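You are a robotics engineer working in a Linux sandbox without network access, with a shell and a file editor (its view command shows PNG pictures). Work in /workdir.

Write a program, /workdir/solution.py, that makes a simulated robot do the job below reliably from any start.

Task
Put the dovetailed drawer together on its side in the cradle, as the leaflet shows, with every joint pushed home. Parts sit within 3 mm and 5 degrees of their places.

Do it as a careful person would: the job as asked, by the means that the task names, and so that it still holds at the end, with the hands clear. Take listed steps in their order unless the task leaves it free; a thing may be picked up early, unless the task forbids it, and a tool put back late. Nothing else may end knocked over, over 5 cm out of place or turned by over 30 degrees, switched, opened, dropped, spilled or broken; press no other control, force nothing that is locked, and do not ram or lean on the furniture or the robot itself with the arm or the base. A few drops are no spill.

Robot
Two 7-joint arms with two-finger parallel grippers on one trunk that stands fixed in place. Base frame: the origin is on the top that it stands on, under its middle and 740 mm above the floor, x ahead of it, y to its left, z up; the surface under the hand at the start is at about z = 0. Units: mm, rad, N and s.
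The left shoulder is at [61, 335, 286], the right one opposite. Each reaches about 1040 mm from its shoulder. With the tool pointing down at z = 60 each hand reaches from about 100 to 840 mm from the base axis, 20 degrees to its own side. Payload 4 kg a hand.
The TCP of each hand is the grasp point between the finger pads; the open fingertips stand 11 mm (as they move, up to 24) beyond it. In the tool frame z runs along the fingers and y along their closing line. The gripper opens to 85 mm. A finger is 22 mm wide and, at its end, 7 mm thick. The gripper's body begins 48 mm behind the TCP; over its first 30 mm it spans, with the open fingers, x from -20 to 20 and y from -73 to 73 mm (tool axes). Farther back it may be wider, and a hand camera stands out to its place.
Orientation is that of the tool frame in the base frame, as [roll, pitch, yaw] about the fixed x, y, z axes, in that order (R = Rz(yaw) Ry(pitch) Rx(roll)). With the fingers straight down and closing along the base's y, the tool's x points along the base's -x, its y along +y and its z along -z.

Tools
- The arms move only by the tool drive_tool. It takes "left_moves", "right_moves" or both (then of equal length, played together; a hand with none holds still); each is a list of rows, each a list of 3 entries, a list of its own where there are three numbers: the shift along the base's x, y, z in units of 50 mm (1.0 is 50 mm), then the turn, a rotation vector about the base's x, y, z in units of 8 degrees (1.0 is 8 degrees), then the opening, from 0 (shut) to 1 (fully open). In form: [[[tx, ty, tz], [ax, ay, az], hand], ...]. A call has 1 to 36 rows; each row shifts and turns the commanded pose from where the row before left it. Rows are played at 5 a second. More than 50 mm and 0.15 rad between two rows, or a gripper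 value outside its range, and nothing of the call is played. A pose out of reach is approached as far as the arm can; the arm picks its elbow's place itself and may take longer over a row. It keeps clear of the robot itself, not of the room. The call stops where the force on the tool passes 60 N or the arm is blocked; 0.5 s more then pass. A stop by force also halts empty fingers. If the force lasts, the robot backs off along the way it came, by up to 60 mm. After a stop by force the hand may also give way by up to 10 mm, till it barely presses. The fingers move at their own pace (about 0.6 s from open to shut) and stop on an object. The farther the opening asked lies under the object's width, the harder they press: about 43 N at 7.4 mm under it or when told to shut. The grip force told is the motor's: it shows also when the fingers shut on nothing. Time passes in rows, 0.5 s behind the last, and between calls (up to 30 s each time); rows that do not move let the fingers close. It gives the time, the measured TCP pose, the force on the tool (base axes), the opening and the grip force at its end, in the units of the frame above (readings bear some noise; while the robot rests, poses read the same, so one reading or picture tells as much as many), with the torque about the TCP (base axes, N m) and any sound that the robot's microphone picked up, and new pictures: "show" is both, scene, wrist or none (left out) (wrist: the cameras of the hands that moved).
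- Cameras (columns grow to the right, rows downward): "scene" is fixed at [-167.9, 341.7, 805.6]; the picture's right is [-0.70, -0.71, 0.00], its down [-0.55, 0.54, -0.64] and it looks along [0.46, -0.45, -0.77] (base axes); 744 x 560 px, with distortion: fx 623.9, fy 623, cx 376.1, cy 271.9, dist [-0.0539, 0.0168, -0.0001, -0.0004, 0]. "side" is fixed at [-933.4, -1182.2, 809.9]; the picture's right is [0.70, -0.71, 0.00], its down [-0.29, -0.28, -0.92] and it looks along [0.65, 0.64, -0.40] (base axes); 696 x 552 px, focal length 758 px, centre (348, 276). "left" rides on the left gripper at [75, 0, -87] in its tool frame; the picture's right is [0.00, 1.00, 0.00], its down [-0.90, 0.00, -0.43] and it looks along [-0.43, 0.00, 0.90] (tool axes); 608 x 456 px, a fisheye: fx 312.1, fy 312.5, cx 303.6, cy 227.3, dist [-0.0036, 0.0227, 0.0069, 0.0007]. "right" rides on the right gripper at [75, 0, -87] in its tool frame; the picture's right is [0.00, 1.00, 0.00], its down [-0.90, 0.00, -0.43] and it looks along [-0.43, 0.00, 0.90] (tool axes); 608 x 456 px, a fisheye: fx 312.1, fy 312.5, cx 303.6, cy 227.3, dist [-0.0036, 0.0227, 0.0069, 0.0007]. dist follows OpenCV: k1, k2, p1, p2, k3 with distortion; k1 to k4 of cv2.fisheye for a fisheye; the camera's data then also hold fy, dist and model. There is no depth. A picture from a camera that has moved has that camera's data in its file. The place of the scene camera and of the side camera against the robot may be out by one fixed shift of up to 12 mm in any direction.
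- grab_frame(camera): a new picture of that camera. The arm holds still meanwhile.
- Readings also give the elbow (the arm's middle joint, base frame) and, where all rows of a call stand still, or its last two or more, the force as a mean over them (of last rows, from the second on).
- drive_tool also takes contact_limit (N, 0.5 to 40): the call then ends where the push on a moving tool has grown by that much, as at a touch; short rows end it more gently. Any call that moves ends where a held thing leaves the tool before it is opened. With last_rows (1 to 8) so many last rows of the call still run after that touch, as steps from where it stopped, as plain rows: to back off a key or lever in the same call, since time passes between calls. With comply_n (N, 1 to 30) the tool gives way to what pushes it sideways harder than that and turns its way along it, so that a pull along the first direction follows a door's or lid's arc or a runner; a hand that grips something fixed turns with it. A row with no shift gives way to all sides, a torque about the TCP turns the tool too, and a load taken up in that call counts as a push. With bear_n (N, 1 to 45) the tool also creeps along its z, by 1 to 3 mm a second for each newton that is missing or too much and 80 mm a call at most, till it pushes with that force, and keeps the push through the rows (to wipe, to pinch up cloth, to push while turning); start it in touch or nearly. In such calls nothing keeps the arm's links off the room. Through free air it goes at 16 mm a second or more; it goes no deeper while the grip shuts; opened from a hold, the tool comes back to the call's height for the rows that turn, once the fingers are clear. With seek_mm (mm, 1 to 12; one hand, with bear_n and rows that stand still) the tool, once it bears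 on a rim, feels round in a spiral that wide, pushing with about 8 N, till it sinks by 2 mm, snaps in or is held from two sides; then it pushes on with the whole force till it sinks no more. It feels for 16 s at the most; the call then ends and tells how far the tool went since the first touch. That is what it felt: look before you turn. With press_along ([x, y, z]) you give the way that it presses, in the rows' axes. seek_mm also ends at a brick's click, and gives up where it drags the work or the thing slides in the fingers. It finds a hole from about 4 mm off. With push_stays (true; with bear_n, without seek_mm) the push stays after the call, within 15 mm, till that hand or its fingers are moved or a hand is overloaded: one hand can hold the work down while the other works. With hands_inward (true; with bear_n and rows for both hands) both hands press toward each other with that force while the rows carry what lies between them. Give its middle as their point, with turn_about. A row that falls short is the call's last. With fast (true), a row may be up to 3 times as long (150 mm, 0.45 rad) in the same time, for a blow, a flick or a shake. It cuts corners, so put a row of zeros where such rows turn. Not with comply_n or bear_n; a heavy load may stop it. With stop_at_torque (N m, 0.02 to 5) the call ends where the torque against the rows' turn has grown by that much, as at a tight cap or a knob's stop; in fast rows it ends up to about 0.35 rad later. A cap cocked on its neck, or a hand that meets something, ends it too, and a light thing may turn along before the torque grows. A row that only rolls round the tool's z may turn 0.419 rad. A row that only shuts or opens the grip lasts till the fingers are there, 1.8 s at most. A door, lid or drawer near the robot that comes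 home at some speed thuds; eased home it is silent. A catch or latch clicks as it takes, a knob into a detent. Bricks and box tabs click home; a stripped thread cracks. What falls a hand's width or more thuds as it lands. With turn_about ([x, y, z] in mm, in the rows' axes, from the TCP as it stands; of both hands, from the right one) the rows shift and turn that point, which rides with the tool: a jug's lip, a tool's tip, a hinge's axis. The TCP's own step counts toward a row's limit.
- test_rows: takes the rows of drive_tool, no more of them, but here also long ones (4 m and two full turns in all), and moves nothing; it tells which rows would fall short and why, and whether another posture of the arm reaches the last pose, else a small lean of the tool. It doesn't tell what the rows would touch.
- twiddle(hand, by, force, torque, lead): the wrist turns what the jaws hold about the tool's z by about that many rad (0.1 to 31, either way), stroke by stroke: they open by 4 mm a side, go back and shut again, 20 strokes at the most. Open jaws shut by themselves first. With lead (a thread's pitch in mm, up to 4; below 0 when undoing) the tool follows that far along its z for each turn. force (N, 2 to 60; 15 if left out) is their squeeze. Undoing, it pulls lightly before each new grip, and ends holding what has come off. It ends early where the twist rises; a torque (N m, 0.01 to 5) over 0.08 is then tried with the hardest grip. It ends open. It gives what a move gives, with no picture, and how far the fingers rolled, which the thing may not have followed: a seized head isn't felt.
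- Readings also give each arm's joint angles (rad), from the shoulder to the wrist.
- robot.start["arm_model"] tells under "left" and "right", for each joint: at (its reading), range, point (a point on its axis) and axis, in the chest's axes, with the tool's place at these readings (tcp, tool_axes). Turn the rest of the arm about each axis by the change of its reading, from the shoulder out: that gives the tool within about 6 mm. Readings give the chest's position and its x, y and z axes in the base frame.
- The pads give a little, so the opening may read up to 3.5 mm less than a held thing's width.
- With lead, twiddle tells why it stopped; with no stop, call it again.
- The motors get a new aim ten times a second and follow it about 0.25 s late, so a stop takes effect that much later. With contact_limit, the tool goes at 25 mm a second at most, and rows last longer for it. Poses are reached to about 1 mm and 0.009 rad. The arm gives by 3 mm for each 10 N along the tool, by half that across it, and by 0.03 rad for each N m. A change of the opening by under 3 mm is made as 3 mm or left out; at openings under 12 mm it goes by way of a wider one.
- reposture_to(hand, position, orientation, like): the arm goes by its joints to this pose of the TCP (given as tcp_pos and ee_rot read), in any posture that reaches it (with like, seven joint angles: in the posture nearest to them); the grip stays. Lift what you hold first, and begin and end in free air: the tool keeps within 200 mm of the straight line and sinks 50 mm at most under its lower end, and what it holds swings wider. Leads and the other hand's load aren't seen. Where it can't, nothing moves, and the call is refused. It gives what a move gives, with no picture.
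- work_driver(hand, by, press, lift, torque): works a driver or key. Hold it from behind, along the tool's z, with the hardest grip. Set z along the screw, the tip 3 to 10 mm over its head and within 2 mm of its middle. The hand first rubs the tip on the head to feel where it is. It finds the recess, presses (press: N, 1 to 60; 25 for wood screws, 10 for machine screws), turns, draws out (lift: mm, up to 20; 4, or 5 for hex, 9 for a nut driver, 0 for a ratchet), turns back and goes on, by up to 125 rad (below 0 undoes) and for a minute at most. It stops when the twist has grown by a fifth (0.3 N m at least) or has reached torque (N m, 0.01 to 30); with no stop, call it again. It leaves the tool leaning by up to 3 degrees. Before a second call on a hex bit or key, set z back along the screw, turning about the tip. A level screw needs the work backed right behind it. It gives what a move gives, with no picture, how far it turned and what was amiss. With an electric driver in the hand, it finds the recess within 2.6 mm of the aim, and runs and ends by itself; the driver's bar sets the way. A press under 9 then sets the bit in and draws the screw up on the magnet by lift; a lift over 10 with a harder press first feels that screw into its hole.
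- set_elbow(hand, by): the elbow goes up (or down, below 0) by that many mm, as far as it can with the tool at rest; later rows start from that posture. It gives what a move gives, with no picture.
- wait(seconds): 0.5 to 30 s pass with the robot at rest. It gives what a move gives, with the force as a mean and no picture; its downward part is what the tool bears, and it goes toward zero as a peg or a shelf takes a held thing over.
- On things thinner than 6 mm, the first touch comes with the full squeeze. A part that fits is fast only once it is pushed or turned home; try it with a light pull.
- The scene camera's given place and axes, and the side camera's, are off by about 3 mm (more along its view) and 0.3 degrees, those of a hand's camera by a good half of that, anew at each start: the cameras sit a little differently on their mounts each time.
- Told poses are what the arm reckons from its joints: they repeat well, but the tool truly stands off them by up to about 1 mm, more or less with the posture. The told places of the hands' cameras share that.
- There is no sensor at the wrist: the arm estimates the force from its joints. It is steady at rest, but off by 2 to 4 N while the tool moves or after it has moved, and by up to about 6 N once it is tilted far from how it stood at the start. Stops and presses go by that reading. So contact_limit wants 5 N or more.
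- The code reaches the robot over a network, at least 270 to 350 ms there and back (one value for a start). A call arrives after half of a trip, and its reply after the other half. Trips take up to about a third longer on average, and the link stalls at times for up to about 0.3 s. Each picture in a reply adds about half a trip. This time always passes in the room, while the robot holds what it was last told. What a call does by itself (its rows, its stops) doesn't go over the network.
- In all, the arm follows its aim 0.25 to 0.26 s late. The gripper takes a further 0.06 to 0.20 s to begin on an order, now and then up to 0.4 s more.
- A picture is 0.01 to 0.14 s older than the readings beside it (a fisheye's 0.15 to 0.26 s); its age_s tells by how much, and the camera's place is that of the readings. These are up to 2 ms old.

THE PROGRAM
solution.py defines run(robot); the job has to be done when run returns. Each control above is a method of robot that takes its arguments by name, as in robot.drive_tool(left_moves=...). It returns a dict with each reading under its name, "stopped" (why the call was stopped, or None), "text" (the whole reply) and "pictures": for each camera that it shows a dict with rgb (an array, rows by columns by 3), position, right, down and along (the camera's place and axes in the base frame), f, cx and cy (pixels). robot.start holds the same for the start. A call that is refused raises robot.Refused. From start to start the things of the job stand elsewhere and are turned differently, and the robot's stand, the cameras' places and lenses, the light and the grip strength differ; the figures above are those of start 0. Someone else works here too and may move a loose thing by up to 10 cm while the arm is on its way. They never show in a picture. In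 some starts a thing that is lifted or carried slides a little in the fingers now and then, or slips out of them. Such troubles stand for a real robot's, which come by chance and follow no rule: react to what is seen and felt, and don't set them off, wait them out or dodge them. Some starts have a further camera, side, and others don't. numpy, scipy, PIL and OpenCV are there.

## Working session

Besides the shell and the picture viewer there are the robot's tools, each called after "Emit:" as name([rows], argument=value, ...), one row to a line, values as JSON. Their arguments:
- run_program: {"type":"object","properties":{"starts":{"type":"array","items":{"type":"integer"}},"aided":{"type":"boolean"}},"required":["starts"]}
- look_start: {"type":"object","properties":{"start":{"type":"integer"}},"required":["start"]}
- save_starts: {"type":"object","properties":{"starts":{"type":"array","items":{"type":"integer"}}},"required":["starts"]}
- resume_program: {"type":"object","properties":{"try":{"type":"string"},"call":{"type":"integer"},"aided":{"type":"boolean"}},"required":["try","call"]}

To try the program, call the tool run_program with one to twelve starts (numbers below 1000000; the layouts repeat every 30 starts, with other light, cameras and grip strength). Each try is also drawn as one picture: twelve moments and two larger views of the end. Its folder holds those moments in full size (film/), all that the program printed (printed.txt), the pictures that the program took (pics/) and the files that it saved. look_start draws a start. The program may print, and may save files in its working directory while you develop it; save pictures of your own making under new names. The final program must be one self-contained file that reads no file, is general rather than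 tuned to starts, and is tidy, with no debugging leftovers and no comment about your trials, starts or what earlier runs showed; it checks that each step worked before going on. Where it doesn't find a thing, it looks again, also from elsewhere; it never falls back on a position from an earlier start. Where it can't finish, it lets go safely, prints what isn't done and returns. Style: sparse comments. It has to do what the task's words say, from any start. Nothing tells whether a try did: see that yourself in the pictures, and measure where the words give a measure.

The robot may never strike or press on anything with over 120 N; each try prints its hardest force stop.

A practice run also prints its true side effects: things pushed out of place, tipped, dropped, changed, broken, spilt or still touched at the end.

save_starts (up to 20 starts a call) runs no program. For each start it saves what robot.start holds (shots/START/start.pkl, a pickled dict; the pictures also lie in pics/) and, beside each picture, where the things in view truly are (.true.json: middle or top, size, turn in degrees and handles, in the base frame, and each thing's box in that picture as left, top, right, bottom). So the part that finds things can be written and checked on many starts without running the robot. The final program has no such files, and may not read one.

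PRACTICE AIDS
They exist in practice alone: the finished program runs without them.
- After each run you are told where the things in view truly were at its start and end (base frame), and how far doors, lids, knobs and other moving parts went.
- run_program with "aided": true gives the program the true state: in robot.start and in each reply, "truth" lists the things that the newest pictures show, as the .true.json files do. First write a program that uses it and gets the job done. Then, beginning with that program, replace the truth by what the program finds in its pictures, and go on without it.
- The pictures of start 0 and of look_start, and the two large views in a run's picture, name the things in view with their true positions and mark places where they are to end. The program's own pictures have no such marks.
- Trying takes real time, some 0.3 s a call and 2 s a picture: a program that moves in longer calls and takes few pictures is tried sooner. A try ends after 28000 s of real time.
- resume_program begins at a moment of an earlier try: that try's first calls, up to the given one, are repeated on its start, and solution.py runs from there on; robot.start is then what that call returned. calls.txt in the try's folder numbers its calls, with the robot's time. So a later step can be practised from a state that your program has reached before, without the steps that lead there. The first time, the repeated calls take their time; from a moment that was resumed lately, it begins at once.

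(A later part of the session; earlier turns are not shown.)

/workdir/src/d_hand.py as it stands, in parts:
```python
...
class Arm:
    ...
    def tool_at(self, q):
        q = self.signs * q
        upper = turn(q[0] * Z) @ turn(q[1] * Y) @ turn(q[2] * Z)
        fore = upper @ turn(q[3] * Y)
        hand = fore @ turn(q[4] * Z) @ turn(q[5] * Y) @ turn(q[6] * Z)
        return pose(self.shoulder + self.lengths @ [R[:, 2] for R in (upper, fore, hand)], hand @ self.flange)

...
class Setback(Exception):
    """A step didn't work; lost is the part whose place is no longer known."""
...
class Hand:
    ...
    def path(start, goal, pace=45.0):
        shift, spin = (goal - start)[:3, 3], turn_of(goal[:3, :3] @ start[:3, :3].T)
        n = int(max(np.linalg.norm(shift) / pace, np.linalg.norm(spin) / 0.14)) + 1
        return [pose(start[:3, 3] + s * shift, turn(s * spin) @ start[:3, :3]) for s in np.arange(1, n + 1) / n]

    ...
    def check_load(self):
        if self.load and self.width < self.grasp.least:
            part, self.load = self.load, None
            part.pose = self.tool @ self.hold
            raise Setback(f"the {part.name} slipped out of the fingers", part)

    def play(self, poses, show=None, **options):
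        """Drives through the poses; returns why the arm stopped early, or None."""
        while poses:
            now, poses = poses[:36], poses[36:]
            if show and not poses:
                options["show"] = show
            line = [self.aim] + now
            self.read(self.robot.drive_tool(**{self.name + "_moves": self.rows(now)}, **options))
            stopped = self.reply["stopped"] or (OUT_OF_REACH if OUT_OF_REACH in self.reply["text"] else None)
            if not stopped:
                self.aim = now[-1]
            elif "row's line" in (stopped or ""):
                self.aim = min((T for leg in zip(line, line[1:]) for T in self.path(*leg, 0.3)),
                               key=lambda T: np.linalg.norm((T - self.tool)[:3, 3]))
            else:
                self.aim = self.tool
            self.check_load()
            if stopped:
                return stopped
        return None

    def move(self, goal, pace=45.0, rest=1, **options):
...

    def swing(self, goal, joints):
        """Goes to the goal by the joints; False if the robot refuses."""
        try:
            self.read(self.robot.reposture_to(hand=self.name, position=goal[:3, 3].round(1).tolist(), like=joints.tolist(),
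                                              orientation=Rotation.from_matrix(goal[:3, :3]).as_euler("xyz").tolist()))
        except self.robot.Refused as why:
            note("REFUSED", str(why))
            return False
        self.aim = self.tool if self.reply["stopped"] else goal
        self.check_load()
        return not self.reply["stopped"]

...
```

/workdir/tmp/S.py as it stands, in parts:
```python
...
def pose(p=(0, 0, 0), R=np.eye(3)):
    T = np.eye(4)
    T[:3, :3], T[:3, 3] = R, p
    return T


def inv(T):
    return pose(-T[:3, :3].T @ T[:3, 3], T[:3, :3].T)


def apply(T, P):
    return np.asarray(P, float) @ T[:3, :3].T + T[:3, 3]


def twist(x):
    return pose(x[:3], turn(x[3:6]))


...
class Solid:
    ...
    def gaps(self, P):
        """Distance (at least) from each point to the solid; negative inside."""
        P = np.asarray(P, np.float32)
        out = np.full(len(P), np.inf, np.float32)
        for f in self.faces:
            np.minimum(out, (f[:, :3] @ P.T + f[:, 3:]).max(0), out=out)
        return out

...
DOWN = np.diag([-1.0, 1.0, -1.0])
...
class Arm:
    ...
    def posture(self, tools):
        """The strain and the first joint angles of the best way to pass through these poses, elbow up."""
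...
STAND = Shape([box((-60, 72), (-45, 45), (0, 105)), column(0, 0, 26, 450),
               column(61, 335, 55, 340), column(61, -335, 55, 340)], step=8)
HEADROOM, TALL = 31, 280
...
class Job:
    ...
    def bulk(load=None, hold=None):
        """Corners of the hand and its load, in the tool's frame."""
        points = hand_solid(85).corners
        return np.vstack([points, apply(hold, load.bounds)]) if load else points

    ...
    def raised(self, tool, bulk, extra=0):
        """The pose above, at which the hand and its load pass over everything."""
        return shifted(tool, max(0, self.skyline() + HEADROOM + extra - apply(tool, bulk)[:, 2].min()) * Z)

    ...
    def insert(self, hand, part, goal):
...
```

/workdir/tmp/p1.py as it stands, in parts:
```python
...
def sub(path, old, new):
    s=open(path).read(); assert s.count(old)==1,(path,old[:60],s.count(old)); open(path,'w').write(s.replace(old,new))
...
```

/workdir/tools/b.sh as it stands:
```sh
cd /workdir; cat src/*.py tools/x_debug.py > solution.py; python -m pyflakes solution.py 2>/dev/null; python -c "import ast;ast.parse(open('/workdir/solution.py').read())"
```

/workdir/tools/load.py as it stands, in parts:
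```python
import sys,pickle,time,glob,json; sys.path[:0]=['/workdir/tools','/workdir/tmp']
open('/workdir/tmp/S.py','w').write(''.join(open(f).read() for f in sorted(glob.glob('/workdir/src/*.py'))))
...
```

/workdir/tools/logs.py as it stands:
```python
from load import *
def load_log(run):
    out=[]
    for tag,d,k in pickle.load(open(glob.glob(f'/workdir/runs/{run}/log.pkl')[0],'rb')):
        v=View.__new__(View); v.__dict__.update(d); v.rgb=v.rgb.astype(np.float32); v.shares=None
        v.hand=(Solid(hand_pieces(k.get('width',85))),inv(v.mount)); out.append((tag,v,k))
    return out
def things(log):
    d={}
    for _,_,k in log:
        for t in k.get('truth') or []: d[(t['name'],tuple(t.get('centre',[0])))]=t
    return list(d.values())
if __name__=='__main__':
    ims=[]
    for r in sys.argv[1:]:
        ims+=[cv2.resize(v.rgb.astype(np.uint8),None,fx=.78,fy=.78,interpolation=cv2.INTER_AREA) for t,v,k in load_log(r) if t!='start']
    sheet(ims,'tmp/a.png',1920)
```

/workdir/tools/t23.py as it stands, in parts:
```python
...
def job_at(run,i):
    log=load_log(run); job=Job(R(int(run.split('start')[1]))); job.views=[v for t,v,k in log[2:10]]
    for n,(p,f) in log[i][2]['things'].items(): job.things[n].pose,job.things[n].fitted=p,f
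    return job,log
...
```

```bash
cd /workdir && sed -n 331,640p src/g_job.py
```

```text
            hand.move(goal @ pose(-60 * Z), pace=15)
            raise Setback(f"the fingers met something on their way to the {part.name}", part)
        hand.grip(0)
        note("grip", part.name, width=hand.width, squeeze=hand.squeeze, force=hand.force)
        if not grasp.least < hand.width < grasp.span + 5:
            hand.grip(grasp.opening)
            hand.move(goal @ pose(-60 * Z), pace=15)
            raise Setback(f"the fingers missed the {part.name}", part)
        off = twist_of(inv(hand.tool) @ part.pose @ inv(grasp.hold))
        hand.gripped = hand.hold = twist(off * (1, 0, 1, 0, 1, 0)) @ grasp.hold
        hand.load, hand.grasp = part, grasp

    @staticmethod
    def lift(hand):
        hand.move(shifted(hand.aim, 30 * Z), pace=10, rest=0)

    @staticmethod
    def follow_slip(hand, view):
        """Finds whether the load has slid or tipped between the pads, and notes where it is now."""
        down = unit(-hand.tool[2, :3] * (1, 0, 1))

        def slide(x):
            return pose(x[0] * down + x[1] * np.cross(Y, down), turn(x[2] * Y))

        def layout(x):
            return [(view, hand.load.shape, inv(hand.mount) @ slide(x) @ hand.hold, [view.hand])]

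        fit = firm = Fit(layout, (0.8, 0.7, 0.006), (3, 2, 1.4, 1))
        for spread, tips in (((8, 1, 0.015), [0]), ((8, 4, 0.1), [-0.25, -0.1, 0.1, 0.25])):
            tries = [Fit(layout, spread, start=(drop, 0, tip)) for drop in (0, 4, 8) for tip in tips]
            best = max((f for f in tries if f.x[0] > -2), key=lambda f: f.evidence, default=fit)
            fit = best if best.evidence > fit.evidence + 5 + 0.06 * firm.count else fit
        slid = fit is not firm or np.hypot(*fit.x[:2]) > 1.5
        note("slip", hand.load.name, firm=firm, x=firm.x * (1, 1, 1e3), best=fit, bx=fit.x * (1, 1, 1e3), moved=slid)
        if slid:
            hand.hold, hand.gripped = slide(fit.x) @ hand.hold, slide(fit.x) @ hand.gripped
            view.gripped = hand.gripped
        return slid

    def set_down(self, hand, part, goal):
        def above(height, dx=0):
            return shifted(goal @ pose(dx * X), height * Z) @ inv(hand.hold)

        if not self.travel(hand, above(45), above(0), show="wrist"):
            raise Setback(f"the place for the {part.name} is out of reach")
        self.follow_slip(hand, hand.view())
        for dx in (0, 1.5, -1.5, 3, -3, 0) if part.shape is PANEL else (0,):
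            hand.move(above(28, dx), pace=10)
            hand.move(above(-8, dx), pace=2, contact_limit=6)
            note("down", part.name, off=twist_of(inv(goal) @ hand.tool @ hand.hold), f=hand.force)
            if (hand.tool @ hand.hold)[2, 3] < goal[2, 3] + 12:
                break
        part.pose = goal
        self.release(hand, hand.grasp.span)
        if not self.follow(part, self.look_round(goal[:3, 3])):
            raise Setback(f"the {part.name} didn't stay where it was put", part)

    @staticmethod
    def release(hand, span):
        hand.load = None
        hand.grip(span + 12)
        hand.move(hand.aim @ pose(-80 * Z), pace=20)

    # ---- fitting

    def sight(self, hand):
        """Takes a picture, and measures the lower side, the fitted parts and the held part against each other."""
        view = hand.view()
        slid, self.sights = self.follow_slip(hand, view), self.sights[-3:] + [view]
        fitted = self.fitted()
        shapes = [SIDE] + [p.shape for p in fitted + [hand.load]]

        def poses(x, view):
            frame, *plays, held = [twist(part) for part in x.reshape(-1, 6)]
            frame = self.cradle.pose @ frame
            stood = [frame @ pose(p.home[:3, 3] * (1, 1, 0)) @ T @ pose(p.home[2, 3] * Z) for p, T in zip(fitted, plays)]
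            return [frame, *stood, view.tool @ held @ view.gripped]

        def layout(x):
            scenes = [(view, [(shape, view.from_base @ T) for shape, T in zip(shapes, poses(x, view))]) for view in self.sights]
            return [(view, shape, T, [view.hand, (RAILS, placed[0][1])] + placed[:i] + placed[i + 1:])
                    for view, placed in scenes for i, (shape, T) in enumerate(placed)]

        spread = [2, 2, 1, 0.003, 0.003, 0.005] + [s for p in fitted for s in PLAYS[p.shape]] + [0.6, 0.2, 0.7, 0.003, 0.005, 0.003]
        start = np.r_[twist_of(inv(self.cradle.pose) @ self.frame), np.zeros(len(spread) - 12), twist_of(hand.hold @ inv(hand.gripped))]
        fit = Fit(layout, spread, (6, 4, 3, 2, 1.4, 1, 1), start)
        self.frame, *rest = poses(fit.x, view)
        for part, T in zip(fitted + [hand.load], rest):
            part.pose = T
        hand.hold = inv(hand.tool) @ hand.load.pose
        note("sight", hand.load.name, fit=fit, layout=layout, x=[fit.x[:6], fit.x[-6:]])
        return slid

    def seat(self, part):
        """Where the part has to go; the bottom and the upper side follow the front and the back."""
        T = part.home
        if part.half[1] > 50:
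            level = (0, 0, INNER_HEIGHT / 2)
            a, b = (apply(inv(self.frame) @ end.pose, level) - apply(end.home, level) for end in self.parts[:2])
            T = pose((a + b) / 2 * (1, 1, 0), turn((b - a)[0] / (2 * HALF_LENGTH - BOARD) * Z)) @ T
        return pose((self.frame @ T)[:3, 3], turn(spin_of((self.frame @ T)[:3, :3]) * Z))

    def over(self, hand, height, offset=(0, 0)):
        return self.seat(hand.load) @ pose([*offset, height]) @ inv(hand.hold)

    def miss(self, hand):
        return twist_of(inv(self.seat(hand.load)) @ hand.tool @ hand.hold)

    def measure(self, hand, part):
        """Sights the part against its joints from beside them, where it doesn't hide them, and then from over them."""
        if part.shape is UPPER:
            camera = inv(hand.hold) @ hand.mount
            eye, ray = camera[:3, 3], camera[:3, :3] @ (0, -0.2, 1)
            seen = eye[1] - ray[1] * eye[2] / min(ray[2], -0.5)
            asides = [(-66, end.home[1, 3] - seen) for end in self.parts[:2]]
        else:
            asides = [(-12, 0) if part.shape is PANEL else (-8 * (part.shape is DIVIDER), np.sign(part.home[1, 3]) * 14)]
        for _ in range(3):
            hand.move(self.over(hand, part.entry + 16), pace=8, rest=0, contact_limit=10)
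            if part.shape is DIVIDER:
                self.touch_off(hand, asides[0])
            for offset in asides:
                hand.move(self.over(hand, part.entry + 16, offset), pace=25, rest=2, show="wrist")
                self.sight(hand)
            hand.move(self.over(hand, part.entry + 16), pace=25, rest=0)
            hand.move(self.over(hand, part.entry + 7, (-1, 0)), pace=8, rest=2, show="wrist", contact_limit=10)
            # the upper side slides along its length, where it has play
            if not self.sight(hand) or part.shape is UPPER:
                return

    def touch_off(self, hand, offset):
        """Feels how far a divider has slid, which its edge hardly shows, by standing it on the lower side."""
        entry = hand.load.entry
        hand.move(self.over(hand, entry + 16, offset), pace=15, rest=0)
        touched = hand.move(self.over(hand, entry - 4, offset), pace=2, contact_limit=7)
        slid = self.miss(hand)[2] - entry
        note("touch", hand.load.name, slid=slid, f=hand.force, stop=bool(touched))
        if touched and abs(slid) > 1.5:
            hand.gripped = hand.hold = inv(hand.tool) @ shifted(hand.tool @ hand.hold, -slid * Z)
            self.sights = []

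    def line_up(self, hand, height, offset, slack):
        part = hand.load
        foot = box(*np.c_[-part.half, part.half])[::2]
        hand.land(self.over(hand, height, offset), apply(hand.hold, foot), slack, self.rng)
        note("lined", part.name, miss=self.miss(hand))

    def sink(self, hand, height, pace=1.0, limit=7):
        """Straight down to a height above the seat; False if the part stands on something before that."""
        stop = hand.move(shifted(hand.aim, (height - self.miss(hand)[2]) * Z), pace, contact_limit=limit)
        note("sink", hand.load.name, to=height, miss=self.miss(hand), f=hand.force, stop=bool(stop))
        return self.miss(hand)[2] < max(height, 0) + 2

    def sway(self, hand, top, bottom, sweep, rows, middle=(0, 0)):
        """Sinks while going to and fro, so that an edge finds its groove."""
        phases = self.rng.uniform(0, 2 * np.pi, 2) + np.outer(np.arange(rows), (0.6, 0.45))
        heights, offsets = np.linspace(top, bottom, rows), middle + np.multiply(sweep, np.sin(phases))
        way = [shifted(hand.aim, (top - self.miss(hand)[2]) * Z)] + [self.over(hand, h, d) for h, d in zip(heights, offsets)]
        stop = hand.play(way + [self.over(hand, bottom, middle)] * 2, contact_limit=10)
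        note("sway", hand.load.name, to=bottom, miss=self.miss(hand), f=hand.force, stop=bool(stop))
        return self.miss(hand)[2] < max(bottom, 0) + 2

    def bed_in(self, hand, scales):
        sweep = np.array(SWEEPS[hand.load.shape])
        return self.sink(hand, -2, limit=9) or any(self.sway(hand, self.miss(hand)[2] + 2, -2, k * sweep, 26) for k in scales)

    def enter(self, hand, part, slack, offsets, scales):
        """Lines the part up just above its joints and tries places round there till it goes in."""
        slid = False
        for attempt, offset in enumerate(offsets):
            if attempt % 2 == 0 or slid and part.shape is not UPPER:
                self.measure(hand, part)
            self.line_up(hand, part.entry + 3, offset, slack)
            if (part.entry < 5 or self.sink(hand, part.entry - 5)) and self.bed_in(hand, scales):
                return True
            slid = self.follow_slip(hand, hand.view())
            if slid and self.miss(hand)[2] < part.entry - 3 and self.bed_in(hand, scales):
                return True
            hand.move(shifted(hand.aim, (part.entry + 6 - self.miss(hand)[2]) * Z), pace=4, rest=0)
            self.sights = []
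        return False

    def slide_bottom(self, hand, part):
        """The back's corner pin overhangs its groove and would pinch the bottom. So the bottom starts beside
        the grooves; the front and the back give way, and drop onto its ends as it sways past them."""
        self.measure(hand, part)
        self.line_up(hand, part.entry + 4, (2, 0), (0.35, 0.5))
        if self.sink(hand, 76, 2) and self.sway(hand, 76, 38, (1.3, 0), 53, (-0.4, 0)):
            self.sink(hand, 8, 2)
        # a slide doesn't show on the bottom's edge, so the review has the last word
        return self.miss(hand)[2] < 30 and (self.bed_in(hand, (0.6, 1, 1.4, 0.8, 1.8, 1)) or self.miss(hand)[2] < 12)

    def bring_in(self, hand, part):
        self.lift(hand)
        self.frame, self.sights = self.cradle.pose, []
        for other in self.fitted():
            other.pose = self.frame @ other.home
        aside = (-45, 0) if part.half[1] > 50 else (-14 * (part.shape is DIVIDER), -np.sign(part.home[1, 3]) * 18)
        if not self.travel(hand, self.over(hand, part.entry + 45, aside), self.over(hand, 0), show="wrist"):
            raise Setback("the cradle is out of reach")
        self.sight(hand)
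        hand.move(self.over(hand, part.entry + 45, (-6, 0)), pace=15)
        steps = np.array([0, 0.4, -0.4, -0.8, 0, 0.8, 1.2, -1.2])[:, None]
        if part.shape is PANEL:
            return self.slide_bottom(hand, part)
        if part.shape is DIVIDER:
            return self.enter(hand, part, (0.5, 0.15), steps[:5] * (0, 1), (0.8, 1.4))
        if part.shape is UPPER:
            return self.enter(hand, part, (0.25, 0.35), steps[:6] * (1, 0), (0.7, 1, 1.4, 1))
        return self.enter(hand, part, (0.2, 0.35), steps * (1, 0), (1,))

    def insert(self, hand, part, goal):
        flip = min(part.alike, key=lambda f: angle_between(self.cradle.pose @ part.home @ f, goal))
        hand.gripped = hand.hold = hand.hold @ flip
        if not (self.nearly_home(part, 7, 0.05) and self.bed_in(hand, (0.7, 1.2)) or self.bring_in(hand, part)):
            raise Setback(f"the {part.name} doesn't go home")
        hand.move(shifted(hand.aim, -4 * Z), pace=2, rest=2)
        note("press", part.name, miss=self.miss(hand), force=hand.force)
        hand.move(shifted(hand.aim, max(0, hand.tool[2, 3] - hand.aim[2, 3] - 1) * Z), pace=2)
        note("relax", part.name, miss=self.miss(hand), force=hand.force)
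        part.pose, part.fitted = hand.tool @ hand.hold, True
        self.release(hand, hand.grasp.span)

    # ---- the whole

    def nearly_home(self, part, rise, lean):
        home, foot = (self.cradle.pose if self.frame is None else self.frame) @ part.home, -part.half[2] * Z
        T = min((part.pose @ flip for flip in part.alike), key=lambda T: angle_between(T, home))
        return angle_between(T, home) < lean and (np.abs(apply(inv(home) @ T, foot) - foot) < (4, 4, rise)).all()

    def strays(self):
        """The parts that lie on the drawer or in it without being fitted, highest first."""
        def on_drawer(part):
            points = apply(inv(self.cradle.pose) @ part.pose, part.core)
            return (np.abs(points[:, :2]) < (HALF_WIDTH + 6, HALF_LENGTH + 6)).all(1).any()
        return sorted((p for p in self.known(*self.fitted()) if p.loose and on_drawer(p)), key=lambda p: -p.pose[2, 3])

    def advance(self, part):
        """One step toward getting this part home."""
        if self.cradle.pose is None:
            self.find(self.cradle)
        strays = [p for p in self.strays() if p is not part]
        if strays:
            self.carry(strays[0], fit=False)
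        elif part.fitted:
            self.straighten(part)
        else:
            if part.pose is None:
                self.find(part)
            self.carry(part)
        self.review()

    def recover(self, lost):
        for hand in self.hands:
            self.rise(hand)
            if hand.load:
                self.put_away(hand)
        if lost and not lost.fitted:
            self.find(lost)
            lost.fitted = self.nearly_home(lost, 3, 0.25)
        self.review()

    def next_part(self):
        return next((part for part in self.parts if part.leans or not part.fitted), None)

    def work(self):
        trouble, most, tries = None, 0, 0
        while tries < PATIENCE and (trouble or self.next_part()):
            self.doubt = np.clip(0.4 * (tries - 2), 0, 3)
            try:
                if trouble:
                    self.recover(trouble.lost)
                trouble = None
                if self.next_part():
                    self.advance(self.next_part())
            except Setback as why:
                print(f"Setback: {why}.")
                note("SETBACK", str(why))
                trouble = why
            tries += 1
            if len(self.fitted()) > most:
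                most, tries = len(self.fitted()), 0
                for hand in self.hands:
                    hand.arm.barred = []

    def finish(self):
        """Lowers what a hand still holds till it is borne, clears the hands and says what is done."""
        for hand in self.hands:
            with contextlib.suppress(Setback):
                if hand.load:
                    hand.move(shifted(hand.aim, -hand.aim[2, 3] * Z), pace=4, contact_limit=6)
                    self.release(hand, hand.grasp.span)
            with contextlib.suppress(Setback):
                self.park(hand)
        undone = [part.name for part in self.parts if part.leans or not part.fitted]
        print("Not done: " + ", ".join(undone) + "." if undone else "The drawer is together.")

    def run(self):
        with contextlib.suppress(Setback):
            for hand in self.hands:
                hand.calibrate(hand.view())
                hand.move(pose([*hand.aim[:2, 3], max(340, hand.aim[2, 3])], hand.aim[:3, :3]))
            self.survey()
        self.work()
        self.finish()


def run(robot):
    Job(robot).run()
```

```bash
cd /workdir && cat tools/e5.py | head -80; echo ------; cat tools/e6.py; echo -----; cat tools/resume.py; echo ----; cat tmp/p1.py
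```

```text
def experiment(job,hand):
    print(hand.tool[:3,3],hand.tool[:3,2],hand.joints,job.hands[0].tool[:3,3],job.hands[0].joints)
    def sw(tag,T):
        q=hand.arm.posture([T])[1]; print(tag,T[:3,3],q,hand.swing(T,q) if q is not None else None)
    sw('tiny',shifted(hand.aim,[0,0,10]))
    sw('back',shifted(hand.aim,[-40,0,10]))
    goal=twist(np.array([192.18,-127.12,250,-.069,-.256,-.521]))@pose(R=DOWN)
    sw('goal',goal)
    print(hand.move(shifted(hand.aim,[-120,0,40])))
    sw('tiny',shifted(hand.aim,[0,0,10]))
    sw('goal',goal)
------

def short(r):
    t=r['text']; i=t.find('(')
    return 'ok' if 'short' not in t else t[i:i+230].replace('(1 is at the shoulder)','').replace('\n',' ')
def run(robot):
    job=JOB[0]=Job(robot); rng=np.random.default_rng(SEED); rec=[]
    for h in job.hands: h.move(pose([*h.aim[:2,3],340],h.aim[:3,:3]))
    for hand in job.hands:
        for o in job.hands:
            if o is not hand: job.park(o); other=o
        side=np.sign(hand.arm.shoulder[1]); n=0; bulk=job.bulk()
        while n<110:
            p=[rng.uniform(100,260),side*rng.uniform(-260,200),rng.uniform(20,110)] if rng.random()<.75 else [rng.uniform(200,400),side*rng.uniform(-300,-150),rng.uniform(20,110)]
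            low=pose(p,turn(rng.uniform(-np.pi,np.pi)*Z)@turn(rng.choice([0,0,30,45,45,60,-30,-45,-45,-60])*DEG*Y)@DOWN)
            end=job.raised(low,bulk,45); strain,q=hand.arm.posture([end,low])
            if q is None or STAND.gaps(apply(low,bulk)).min()<2 or apply(end,bulk)[:,0].max()>430: continue
            n+=1; q0=hand.joints.copy()
            ok=hand.swing(end,q); how='swing' if ok else ''
            if not ok:
                k=int(np.abs(q-q0).max()/0.8)+2
                for i in range(1,k+1):
                    qi=q0+(q-q0)*i/k; T=job.raised(hand.arm.tool_at(qi),bulk,45) if i<k else end
                    ok=hand.swing(T,qi); how+='+' if ok else '-'
            down=short(robot.test_rows(**{hand.name+'_moves':hand.rows(hand.path(end,low))})) if ok else ''
            rec.append((hand.name,q0,q,low,end,ok,how,down,hand.joints.copy(),other.joints.copy()))
    pickle.dump(rec,open('rec.pkl','wb'))
-----
"""resume.py RUN VIEW [experiment.py] : builds solution.py that starts from the state logged at that view"""
import sys,pickle,glob,base64
log=pickle.load(open(f'/workdir/runs/{sys.argv[1]}/log.pkl','rb')); i=int(sys.argv[2]); k=log[i][2]
st=dict(things={n:(None if p is None else p.tolist(),f) for n,(p,f) in k['things'].items()},hand=k['hand'],load=k['load'],hold=None if k['hold'] is None else k['hold'].tolist(),
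        mounts={e[2]['hand']:e[1]['mount'].tolist() for e in log[:i+1] if e is log[i] or e is not log[0] and e is not log[1]},width=k['width'],extra=k.get('extra'))
src=''.join(open(f).read() for f in sorted(glob.glob('/workdir/src/*.py')))+open('/workdir/tools/x_debug.py').read()
src+='\nSTATE='+repr(st).replace('np.True_','True').replace('np.False_','False')+'''
def begin(job):
    for n,(p,f) in STATE['things'].items(): job.things[n].pose=None if p is None else np.array(p); job.things[n].fitted=f
    for h in job.hands:
        h.mount=np.array(STATE['mounts'].get(h.name,MOUNT))
        if h.name==STATE['hand']:
            me=h
            if STATE['load']: h.load=job.things[STATE['load']]; h.gripped=h.hold=np.array(STATE['hold']); h.grasp=Grasp(h.hold,h.width,h.width,0); h.opening=0
    job.frame=job.cradle.pose
    return me
'''
src+=open(sys.argv[3]).read() if len(sys.argv)>3 else '\ndef experiment(job,hand): job.work()\n'
open('/workdir/solution.py','w').write(src); print('call',k['call'],k['hand'],k['load'])
----
import re
def sub(path, old, new):
    s=open(path).read(); assert s.count(old)==1,(path,old[:60],s.count(old)); open(path,'w').write(s.replace(old,new))
def between(path,a,b,new):
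    s=open(path).read(); i=s.index(a); j=s.index(b,i); open(path,'w').write(s[:i]+new+s[j:])
```

```bash
cd /workdir && cat tools/t23.py; echo -----; cat tools/t27.py; echo -----; cat tools/t29.py; echo ----; cat tools/base.py; cat tools/ov.py
```

```text
# t23.py RUN VIEW PART [twist]: offline plan from a logged state
from logs import *
class R:
    def __init__(s,n): s.start=pickle.load(open(f'shots/{n%30}/start.pkl','rb'))
def job_at(run,i):
    log=load_log(run); job=Job(R(int(run.split('start')[1]))); job.views=[v for t,v,k in log[2:10]]
    for n,(p,f) in log[i][2]['things'].items(): job.things[n].pose,job.things[n].fitted=p,f
    return job,log
def chain(job,part):
    for step in range(4):
        t0=time.time(); planner=Planner(part,job.known(part)); state=part,part.pose,job.takes(part,part.pose,planner),planner
        direct=job.way_home(*state); way=direct or job.way_on(*state,job.resting_places(part),job.hands)
        if not way: print('  none; takes',len(state[2]),'%.1fs'%(time.time()-t0)); return False
        h,g,goal=way; a,b=part.pose@inv(g.hold),goal@inv(g.hold)
        print('  ',h.name,'span%d'%g.span,'cost%.1f'%g.cost,a[:3,3].round(),a[:3,2],'->',b[:3,3].round(),b[:3,2],'up',goal[2,:3].round(1),'%.1fs'%(time.time()-t0))
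        if direct: return True
        part.pose=goal
if __name__=='__main__':
    job,log=job_at(sys.argv[1],int(sys.argv[2])); part=job.things[sys.argv[3]]
    if len(sys.argv)>4: part.pose=twist(np.array(eval(sys.argv[4]))*[1,1,1,1e-3,1e-3,1e-3])
    chain(job,part)
-----
# first survey, offline: merit and error of each thing
from logs import *
from multiprocessing import Pool
NAMES={'cradle':'lower drawer side','bottom':'drawer bottom','first divider':'divider','second divider':'divider','upper side':'upper drawer side','back':'drawer back','front':'drawer front'}
def one(run):
    log=load_log(run); views=[v for t,v,k in log[2:10]]; tr=things(log[:10]); th=make_things(); out=[]; t0=time.time()
    for n,t in th.items():
        f=locate(t,views,[k for k in th.values() if k.pose is not None])
        if f is None: out.append(n[:5]+' NONE'); continue
        if f.merit>(FAIR if t.loose or n=='cradle' else .3): t.pose=f.pose
        e=min([np.linalg.norm(np.array(x['centre'])-f.pose[:3,3]) for x in tr if x['name']==NAMES.get(n,n)],default=-1)
        out.append('%d'%(100*f.merit)+('' if e<4 else '(%s %d)'%(n[:5],e)))
    return run[9:]+' '+' '.join(out)+' %ds'%(time.time()-t0)
if __name__=='__main__':
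    with Pool(2) as p:
        for r in p.imap(one,sys.argv[1:]): print(r,flush=True)
-----
from t23 import *
job,log=job_at('034_start174',26); part=job.things['front']; part.pose=twist(np.array([190.45,-135.28,59.17,2.219,2.220,-.005]))
planner=Planner(part,job.known(part)); takes=job.takes(part,part.pose,planner); st=job.resting_places(part)
print(len(takes),[len(s) for s in st])
for way in itertools.islice(job.ways(part,part.pose,takes,st[1],planner,job.hands),30):
    then=part,way[2],job.takes(part,way[2],planner),planner
    print(way[0].name,way[2][:3,3],way[2][2,:3].round(1),way[2][:2,2].round(1),len(then[2]),bool(job.way_on(*then,st[:1],job.hands)))
----
import numpy as np, cv2, pickle, time
from scipy.spatial.transform import Rotation as Rot

def rotv(v): return Rot.from_rotvec(np.asarray(v,float)).as_matrix()
def logr(R): return Rot.from_matrix(R).as_rotvec()
def rz(a): return rotv([0,0,a])
DOWN=np.diag([-1.,1,-1])
D=np.radians

class Arm:
    def __init__(s,robot,name,reply):
        s.robot,s.name=robot,name
        s.take(reply); s.opening=min(1,reply[name+'_grip_width']/85)
    def take(s,r):
        n=s.name
        s.p=np.array(r[n+'_tcp_pos'],float); s.R=Rot.from_euler('xyz',r[n+'_ee_rot']).as_matrix()
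        s.f=np.array(r[n+'_force']); s.t=np.array(r[n+'_wrist_torque']); s.w=r[n+'_grip_width']; s.q=np.array(r[n+'_joint angles']); s.ff=r[n+'_finger_force']; s.last=r
    def rows(s,dp,dr,step=40,rstep=0.13):
        n=max(1,int(np.ceil(max(np.linalg.norm(dp)/step,np.linalg.norm(dr)/rstep))))
        return [[list(map(float,dp/n/50)),list(map(float,dr/n/D(8))),float(s.opening)] for _ in range(n)]
    def drive(s,rows,**k):
        while rows:
            kk=dict(k)
            if len(rows)>36: kk.pop('show',None)
            r=s.robot.drive_tool(**{s.name+'_moves':rows[:36]},**kk); s.take(r); rows=rows[36:]
            if r['stopped']: print('STOPPED',r['stopped']); break
        return r
    def go(s,p,R=None,step=40,**k):
        R=s.R if R is None else R
        return s.drive(s.rows(np.array(p,float)-s.p,logr(R@s.R.T),step),**k)
    def snap(s):
        r=s.robot.grab_frame(camera=s.name); return r
def aim(target,dist,yaw,tilt=0):
    "tool pose whose camera looks at the target; tilt is of the tool about its y"
    R=rz(yaw)@rotv([0,tilt,0])@DOWN
    along=R@np.array([-0.4318,0,0.902])
    return np.array(target)-dist*along-R@np.array([75,0,-87.]),R
from logs import *
run=sys.argv[1]; log=load_log(run); sc=float(sys.argv[2]); ims=[]
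roi=[int(a) for a in sys.argv[3].split(',')] if ',' in sys.argv[3] else None
for a in sys.argv[4:]:
    raw=a.endswith('r'); i=int(a.rstrip('r')); _,v,k=log[i]
    im=cv2.resize((255*(v.rgb/255)**0.75).astype(np.uint8),None,fx=sc,fy=sc,interpolation=cv2.INTER_CUBIC)
    if not raw:
      for n,T,idx,hits in k.get('overlay',[]):
        uv=v.project(apply(T,getattr(S,n).points[idx]))
        for p,h in zip(uv,hits): cv2.circle(im,tuple(int(round(c*16)) for c in (p+0.5)*sc-0.5),int(16*max(.8,sc/3.5)),(0,160,255) if h>0.5 else (255,0,0),-1,cv2.LINE_AA,4)
    if roi: im=im[int(roi[1]*sc):int(roi[3]*sc),int(roi[0]*sc):int(roi[2]*sc)].copy()
    cv2.putText(im,a,(5,22),0,.8,(255,255,0),2); ims.append(im)
sheet(ims,'tmp/a.png',1900)
```

```bash
cd /workdir && cat > tmp/p3.py <<'EOF'
import sys; sys.path.insert(0,'/workdir/tmp')
from p1 import *
sub('src/d_hand.py','''    def swing(self, goal, joints):
        """Goes to the goal by the joints; False if the robot refuses."""
''','''    def swing(self, goal, joints):
        """Goes to the goal by the joints, in short stages if the robot finds no way there at once."""
        if self.reposture(goal, joints):
            return True
        for q in np.linspace(self.joints, joints, int(np.abs(joints - self.joints).max() / 0.7) + 3)[1:-1]:
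            self.reposture(self.arm.tool_at(q), q)
        return self.reposture(goal, joints)

    def reposture(self, goal, joints):
''')
sub('src/d_hand.py','''        self.check_load()
        return not self.reply["stopped"]
''','''        self.check_load()
        if self.reply["stopped"]:
            raise Setback(f"the {self.name} hand was stopped on its way: {self.reply['stopped']}")
        return True
''')
EOF
python tmp/p3.py; grep -n "REFUS\|via\|SETB\|plan" runs/034_start163/notes.txt | head -20 | cut -c1-200; echo; grep -n "REFUS\|via\|SETB\|plan" runs/034_start165/notes.txt | head -30 | cut -c1-200; grep -h "STOP" runs/03[4]*/notes.txt | cut -d' ' -f3- | cut -c1-80 | sort | uniq -c | sort -rn | head
```

```text
18:#19 v9 plan front hand=left span=12.00 direct=False start=[498.94 -49.70 35.30 | -815 -373 411] end=[192.18 -127.12 47.31 | -69 -256 -521]
25:#29 v11 REFUSED it found no way there; nothing moved 
26:#31 v11 REFUSED it found no way there; nothing moved 
27:#33 v11 REFUSED it found no way there; nothing moved 
28:#33 v11 via left share=0.50 y=-88.70 spin=0.03
29:#34 v11 REFUSED it found no way there; nothing moved 
30:#35 v11 REFUSED it found no way there; nothing moved 
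31:#36 v11 REFUSED it found no way there; nothing moved 
32:#37 v11 REFUSED it found no way there; nothing moved 
33:#38 v11 REFUSED it found no way there; nothing moved 
34:#39 v11 REFUSED it found no way there; nothing moved 
35:#39 v11 via left share=0.25 y=-69.49 spin=0.23
36:#40 v11 REFUSED it found no way there; nothing moved 
37:#41 v11 REFUSED it found no way there; nothing moved 
38:#42 v11 REFUSED it found no way there; nothing moved 
39:#43 v11 REFUSED it found no way there; nothing moved 
40:#44 v11 REFUSED it found no way there; nothing moved 
41:#45 v11 REFUSED it found no way there; nothing moved 
42:#45 v11 via left share=0.75 y=-107.90 spin=-0.21
43:#46 v11 REFUSED it found no way there; nothing moved 

18:#19 v9 plan front hand=right span=12.00 direct=False start=[162.07 -60.88 34.37 | -858 474 -191] end=[182.44 69.09 46.67 | 274 474 -1022]
20:#21 v9 via right share=0.50 y=-256.40 spin=3.04
22:#23 v9 via right share=0.25 y=-207.02 spin=-2.48
24:#25 v9 via right share=0.75 y=-55.56 spin=-0.78
26:#27 v9 SETBACK the front is out of reach 
45:#49 v20 plan front hand=right span=12.00 direct=False start=[162.71 -61.10 34.41 | 679 1229 2606] end=[182.44 69.09 46.67 | 546 -315 2038]
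46:#49 v20 via right share=0.50 y=-19.99 spin=-1.68
48:#51 v20 via right share=0.25 y=-82.89 spin=-2.10
49:#52 v20 via right share=0.75 y=-33.79 spin=-3.04
51:#54 v20 SETBACK the front is out of reach 
69:#75 v31 plan front hand=right span=50.63 direct=False start=[178.62 -74.33 22.07 | -0 3 41] end=[166.00 56.00 22.73 | 2 3 -1006]
81:#97 v37 plan front hand=left span=12.00 direct=False start=[169.46 79.17 34.15 | 961 602 1734] end=[197.56 69.09 46.67 | 274 -474 1022]
93:#116 v43 plan front hand=left span=12.00 direct=False start=[206.03 82.35 46.66 | 278 -473 1023] end=[175.33 -167.83 29.12 | -546 946 946]
99:#119 v45 SETBACK the front isn't where it was seen 
118:#142 v56 plan front hand=right span=50.68 direct=False start=[138.52 96.06 22.28 | -2 -1 -2038] end=[190.00 -64.00 22.76 | 1 -1 1627]
131:#163 v62 plan front hand=left span=12.00 direct=False start=[203.12 -33.49 34.33 | 668 707 1517] end=[214.00 38.23 46.29 | -0 0 1571]
144:#185 v68 plan front hand=left span=12.00 direct=False start=[214.38 23.21 46.92 | 411 -409 1531] end=[182.17 -150.67 44.23 | -274 1022 474]
157:#207 v74 plan front hand=right span=12.00 direct=True start=[165.58 -159.83 109.86 | -348 -92 -2601] end=[319.12 59.31 120.09 | 3 -261 1]
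179:#235 v81 plan back hand=left span=12.00 direct=True start=[347.52 140.60 116.90 | -1 2 1058] end=[319.38 -119.68 118.63 | 2 1 1]
202:#267 v88 plan bottom hand=right span=4.00 direct=True start=[319.79 -184.51 101.75 | 2 -69 -3039] end=[338.24 -30.14 110.96 | 1 3 -1569]
231:#304 v95 plan first divider hand=left span=8.00 direct=True start=[304.27 165.39 101.57 | -0 2 1053] end=[312.60 -2.47 110.59 | 2 1 1]
256:#340 v102 plan second divider hand=left span=8.00 direct=True start=[260.97 189.59 101.44 | 5 5 1040] end=[312.68 -57.87 110.46 | 2 1 1]
281:#370 v109 plan upper side hand=right span=56.00 direct=True start=[406.22 -412.09 30.31 | 277 153 987] end=[318.80 -30.24 139.56 | 3 -1 1572]
```

```bash
cd /workdir && sed -n 1,30p runs/034_start165/notes.txt | cut -c1-170; sed -n 60,135p runs/034_start165/notes.txt | grep -v "accept \(slotted\|panel\|board\|first\|second\|upper\|back\|bottom\|cradle\)" | cut -c1-190
```

```text
#3 v1 swing left extra=0 t=18.50
#5 v1 swing right extra=0 t=36.20
#7 v2 swing right extra=0 t=54.30
#10 v4 swing right extra=0 t=73.80
#13 v5 swing left extra=0 t=94.50
#15 v6 swing left extra=0 t=100.50
#18 v8 swing left extra=0 t=107.50
#19 v9 accept cradle ok=True fit=q0.82 c1.00 m0.82 n7104 pose=[319.16 -29.93 15.21 | 2 1 1]
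#19 v9 accept slotted block ok=True fit=q0.71 c0.48 m0.68 n2177 pose=[282.06 177.78 13.86 | 3 0 2625]
#19 v9 accept bottom ok=True fit=q0.75 c0.97 m0.75 n1459 pose=[321.17 -188.13 58.13 | -63 59 1674]
#19 v9 accept panel block ok=True fit=q0.85 c0.77 m0.85 n666 pose=[320.37 -189.07 14.20 | -0 3 1671]
#19 v9 accept first divider ok=True fit=q0.81 c0.93 m0.81 n651 pose=[303.85 165.36 59.62 | 2 3 1050]
#19 v9 accept second divider ok=True fit=q0.75 c0.94 m0.75 n652 pose=[259.96 189.97 59.68 | -8 12 -2102]
#19 v9 accept upper side ok=True fit=q0.92 c0.97 m0.92 n1801 pose=[402.66 -409.46 14.24 | 86 297 -572]
#19 v9 accept back ok=True fit=q0.84 c0.93 m0.84 n1288 pose=[347.53 140.83 67.37 | -1 1 1058]
#19 v9 accept front ok=True fit=q0.83 c0.76 m0.83 n1759 pose=[177.71 -74.54 22.31 | -651 -1477 710]
#19 v9 accept board rest ok=True fit=q0.87 c0.80 m0.87 n1146 pose=[328.29 -344.20 5.99 | -0 -1 2854]
#19 v9 plan front hand=right span=12.00 direct=False start=[162.07 -60.88 34.37 | -858 474 -191] end=[182.44 69.09 46.67 | 274 474 -1022]
#20 v9 swing left extra=0 t=149.20
#21 v9 via right share=0.50 y=-256.40 spin=3.04
#22 v9 swing right extra=0 t=157.80
#23 v9 via right share=0.25 y=-207.02 spin=-2.48
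#24 v9 swing right extra=0 t=162.20
#25 v9 via right share=0.75 y=-55.56 spin=-0.78
#26 v9 swing right extra=0 t=168.00
#27 v9 SETBACK the front is out of reach 
#28 v9 swing right extra=0 t=182.50
#30 v10 swing right extra=0 t=200.80
#33 v12 swing right extra=0 t=220.20
#36 v13 swing left extra=0 t=240.70
#75 v31 accept front ok=True fit=q0.87 c0.71 m0.87 n2143 pose=[178.62 -74.33 22.31 | -652 -1476 715]
#75 v31 plan front hand=right span=50.63 direct=False start=[178.62 -74.33 22.07 | -0 3 41] end=[166.00 56.00 22.73 | 2 3 -1006]
#76 v32 accept front ok=True fit=q0.83 c0.67 m0.80 n569 pose=[178.74 -74.58 23.01 | -649 -1473 712]
#76 v32 approach front off=[0.25 -0.70 -0.11 | 2 2 -3]
#77 v33 accept front ok=True fit=q0.82 c0.71 m0.82 n1137 pose=[178.78 -74.59 22.97 | -650 -1473 714]
#77 v33 approach front off=[-0.03 0.02 -0.03 | 0 0 2]
#80 v33 grip front width=44.50 squeeze=33.90 force=[-2.6  0.2  0.7]
#83 v33 swing right extra=0 t=459.30
#84 v34 slip front firm=q0.20 n424 x=[0.17 0.18 4.83] best=q0.33 n504 bx=[14.84 -2.71  6.87] moved=True
#86 v34 down front off=[-4.82 6.01 0.22 | 2 -4 4] f=[-1.5 -0.1 -0.9]
#92 v34 swing right extra=90 t=485.30
#94 v34 swing left extra=0 t=500.60
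#97 v37 accept front ok=True fit=q0.88 c0.79 m0.88 n1644 pose=[165.94 58.64 22.19 | -1259 -942 -85]
#97 v37 plan front hand=left span=12.00 direct=False start=[169.46 79.17 34.15 | 961 602 1734] end=[197.56 69.09 46.67 | 274 -474 1022]
#98 v37 swing left extra=0 t=513.70
#99 v38 accept front ok=True fit=q0.81 c0.70 m0.81 n225 pose=[165.23 58.90 22.19 | -1259 -949 -84]
#99 v38 approach front off=[-0.34 -0.29 0.61 | -0 -6 -3]
#100 v39 accept front ok=True fit=q0.82 c0.77 m0.82 n454 pose=[165.88 58.77 22.66 | -1259 -948 -82]
#100 v39 approach front off=[0.66 -0.05 -0.48 | 1 -0 2]
#103 v39 grip front width=12.00 squeeze=34.00 force=[ 1.   0.9 -0.2]
#106 v39 swing left extra=0 t=530.10
#107 v40 slip front firm=q0.58 n159 x=[-0.47 -0.18 -2.39] best=q0.58 n159 bx=[-0.47 -0.18 -2.39] moved=False
#109 v40 down front off=[0.24 0.12 0.26 | 2 -4 -3] f=[-1.3  1.9  1.1]
#113 v40 swing left extra=0 t=547.90
#116 v43 accept front ok=True fit=q0.77 c0.79 m0.77 n1277 pose=[190.92 56.17 27.97 | 1582 919 -1584]
#116 v43 plan front hand=left span=12.00 direct=False start=[206.03 82.35 46.66 | 278 -473 1023] end=[175.33 -167.83 29.12 | -546 946 946]
#117 v43 swing left extra=0 t=562.40
#118 v44 accept front ok=True fit=q0.71 c0.95 m0.71 n220 pose=[190.42 56.35 28.37 | 1580 910 -1585]
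#118 v44 approach front off=[-0.40 -0.53 0.10 | 2 -5 5]
#119 v45 accept front ok=False fit=q0.40 c0.54 m0.31 n436 pose=[190.45 56.41 28.11 | 1582 912 -1583]
#119 v45 approach front off=[0.00 0.00 0.00 | 0 0 0]
#119 v45 SETBACK the front isn't where it was seen 
#121 v45 swing left extra=0 t=578.30
#123 v45 swing right extra=0 t=584.20
#125 v46 swing right extra=0 t=602.60
#128 v48 swing right extra=0 t=621.60
#131 v49 swing left extra=0 t=641.80
#133 v50 swing left extra=0 t=648.90
#135 v51 swing left extra=0 t=652.50
#137 v52 swing left extra=0 t=656.30
#139 v53 swing left extra=0 t=660.60
#142 v56 accept front ok=True fit=q0.90 c0.56 m0.73 n2207 pose=[138.52 96.06 22.49 | -1316 865 179]
#142 v56 plan front hand=right span=50.68 direct=False start=[138.52 96.06 22.28 | -2 -1 -2038] end=[190.00 -64.00 22.76 | 1 -1 1627]
#143 v56 swing left extra=0 t=700.50
#145 v56 swing right extra=90 t=709.10
#146 v57 accept front ok=True fit=q0.88 c0.59 m0.74 n576 pose=[137.79 96.91 22.80 | -1315 864 178]
#146 v57 approach front off=[-0.99 0.42 0.43 | 1 -1 -1]
#147 v58 accept front ok=True fit=q0.86 c0.60 m0.74 n1145 pose=[137.71 96.76 22.59 | -1314 863 179]
#147 v58 approach front off=[0.13 0.17 -0.16 | 1 -1 0]
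#150 v58 grip front width=44.80 squeeze=33.00 force=[-1.5 -0.2  2.7]
#153 v58 swing right extra=0 t=729.80
#154 v59 slip front firm=q0.26 n399 x=[-0.35 -0.01 -2.28] best=q0.26 n399 bx=[-0.35 -0.01 -2.28] moved=False
#156 v59 down front off=[0.16 -0.27 -0.33 | -1 -1 -1] f=[-1.6 -0.7  1.7]
#160 v59 swing right extra=0 t=757.40
#163 v62 accept front ok=True fit=q0.84 c0.72 m0.84 n1717 pose=[190.95 -64.49 22.53 | 600 1820 -1777]
#163 v62 plan front hand=left span=12.00 direct=False start=[203.12 -33.49 34.33 | 668 707 1517] end=[214.00 38.23 46.29 | -0 0 1571]
#164 v62 swing right extra=0 t=781.40
#166 v62 swing left extra=0 t=794.20
#167 v63 accept front ok=True fit=q0.96 c0.89 m0.96 n381 pose=[191.22 -63.71 21.86 | 617 1850 -1790]
#167 v63 approach front off=[0.19 0.72 -0.76 | 2 31 -18]
```

View /workdir/runs/034_start165/film.png

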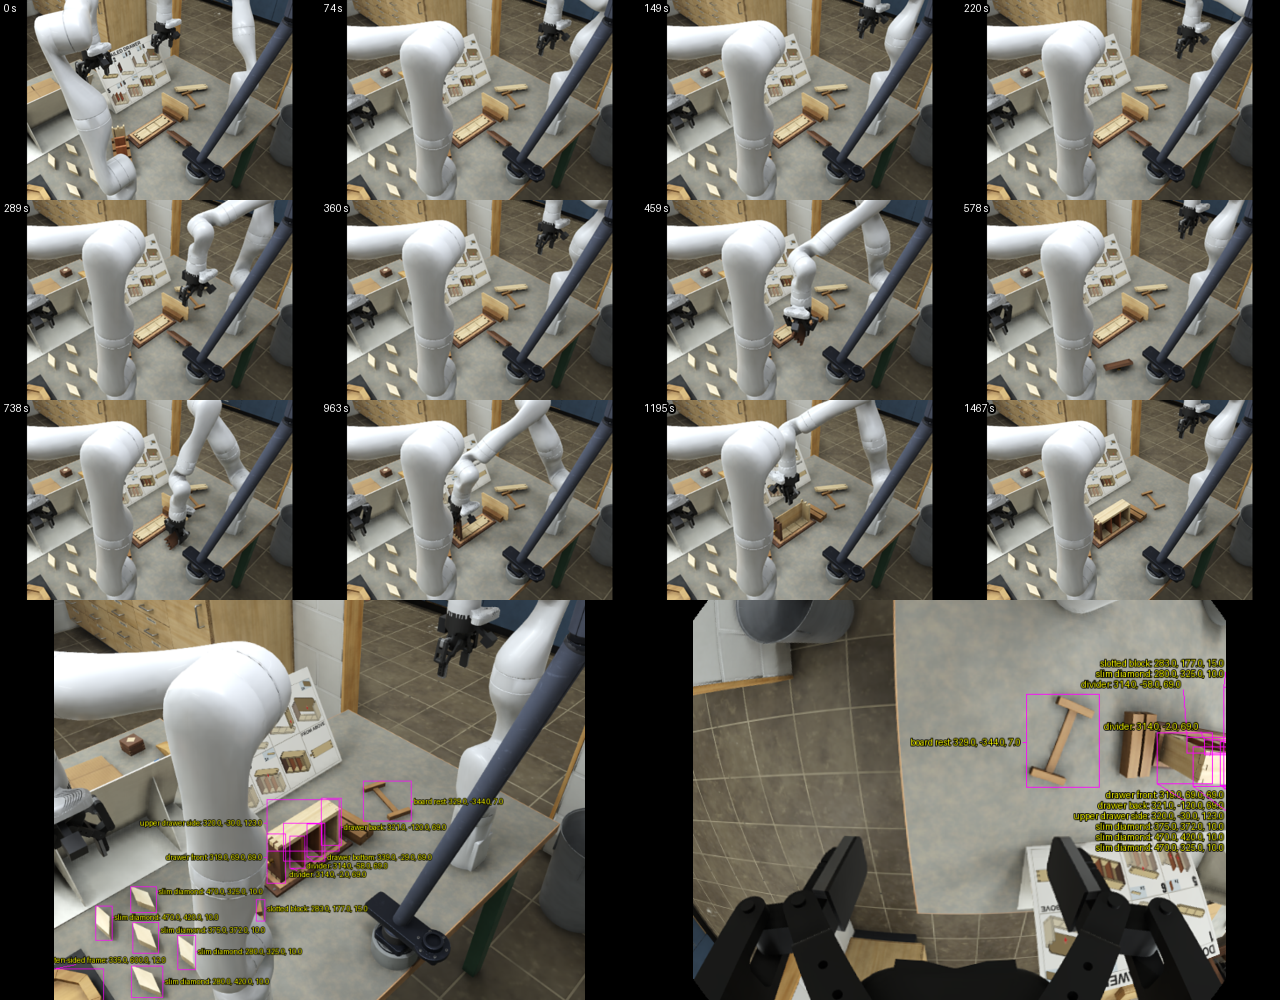

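```bash
cd /workdir && export OMP_NUM_THREADS=1 OPENBLAS_NUM_THREADS=1 && bash tools/b.sh && cat tools/logs.py | head -40 && python tools/ov.py 034_start165 1 x 44 45 45r && cat > tools/t30.py <<'EOF'
from t23 import *
job,log=job_at('034_start165',10); hand=job.hands[0]
job.things['front'].pose=twist(np.array([177.71,-74.54,22.31,-.651,-1.477,.710]))
for tw in ([162.07,-60.88,34.37,-.858,.474,-.191],[162.71,-61.10,34.41,.679,1.229,2.606]):
    start=twist(np.array(tw))@inv(pose(R=DOWN)); goal=start@pose(-100*Z); bulk=job.bulk()
    print('z',start[:3,2],'goal',goal[:3,3])
    q0=hand.arm.posture([pose([300,-250,250],DOWN)])[1]
    for extra in (0,45,90,135):
        end=job.raised(goal,bulk,extra); s,q=hand.arm.posture([end,goal,start]); 
        print(extra,end[:3,3],s,q,STAND.gaps(apply(end,bulk)).min())
        if q is not None:
            swept=np.array([apply(hand.arm.tool_at(a),bulk) for a in np.linspace(q0,q,16)])
            print('   ',swept[...,2].min(),STAND.gaps(swept.reshape(-1,3)).min(),swept[swept[...,2]<TALL][:,0].max(initial=0))
EOF
python tools/t30.py
```

```text
from load import *
def load_log(run):
    out=[]
    for tag,d,k in pickle.load(open(glob.glob(f'/workdir/runs/{run}/log.pkl')[0],'rb')):
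        v=View.__new__(View); v.__dict__.update(d); v.rgb=v.rgb.astype(np.float32); v.shares=None
        v.hand=(Solid(hand_pieces(k.get('width',85))),inv(v.mount)); out.append((tag,v,k))
    return out
def things(log):
    d={}
    for _,_,k in log:
        for t in k.get('truth') or []: d[(t['name'],tuple(t.get('centre',[0])))]=t
    return list(d.values())
if __name__=='__main__':
    ims=[]
    for r in sys.argv[1:]:
        ims+=[cv2.resize(v.rgb.astype(np.uint8),None,fx=.78,fy=.78,interpolation=cv2.INTER_AREA) for t,v,k in load_log(r) if t!='start']
    sheet(ims,'tmp/a.png',1920)
z [-0.47 -0.68 -0.56] goal [209.51   7.19  90.19]
0 [209.51   7.19 205.87] inf None 123.20073
45 [209.51   7.19 250.87] inf None 123.20073
90 [209.51   7.19 295.87] inf None 145.0
135 [209.51   7.19 340.87] inf None 152.7912
z [-0.48 -0.68 -0.55] goal [210.26   7.26  89.78]
0 [210.26   7.26 205.95] inf None 123.756226
45 [210.26   7.26 250.95] inf None 123.756226
90 [210.26   7.26 295.95] inf None 145.0
135 [210.26   7.26 340.95] inf None 170.55722
```

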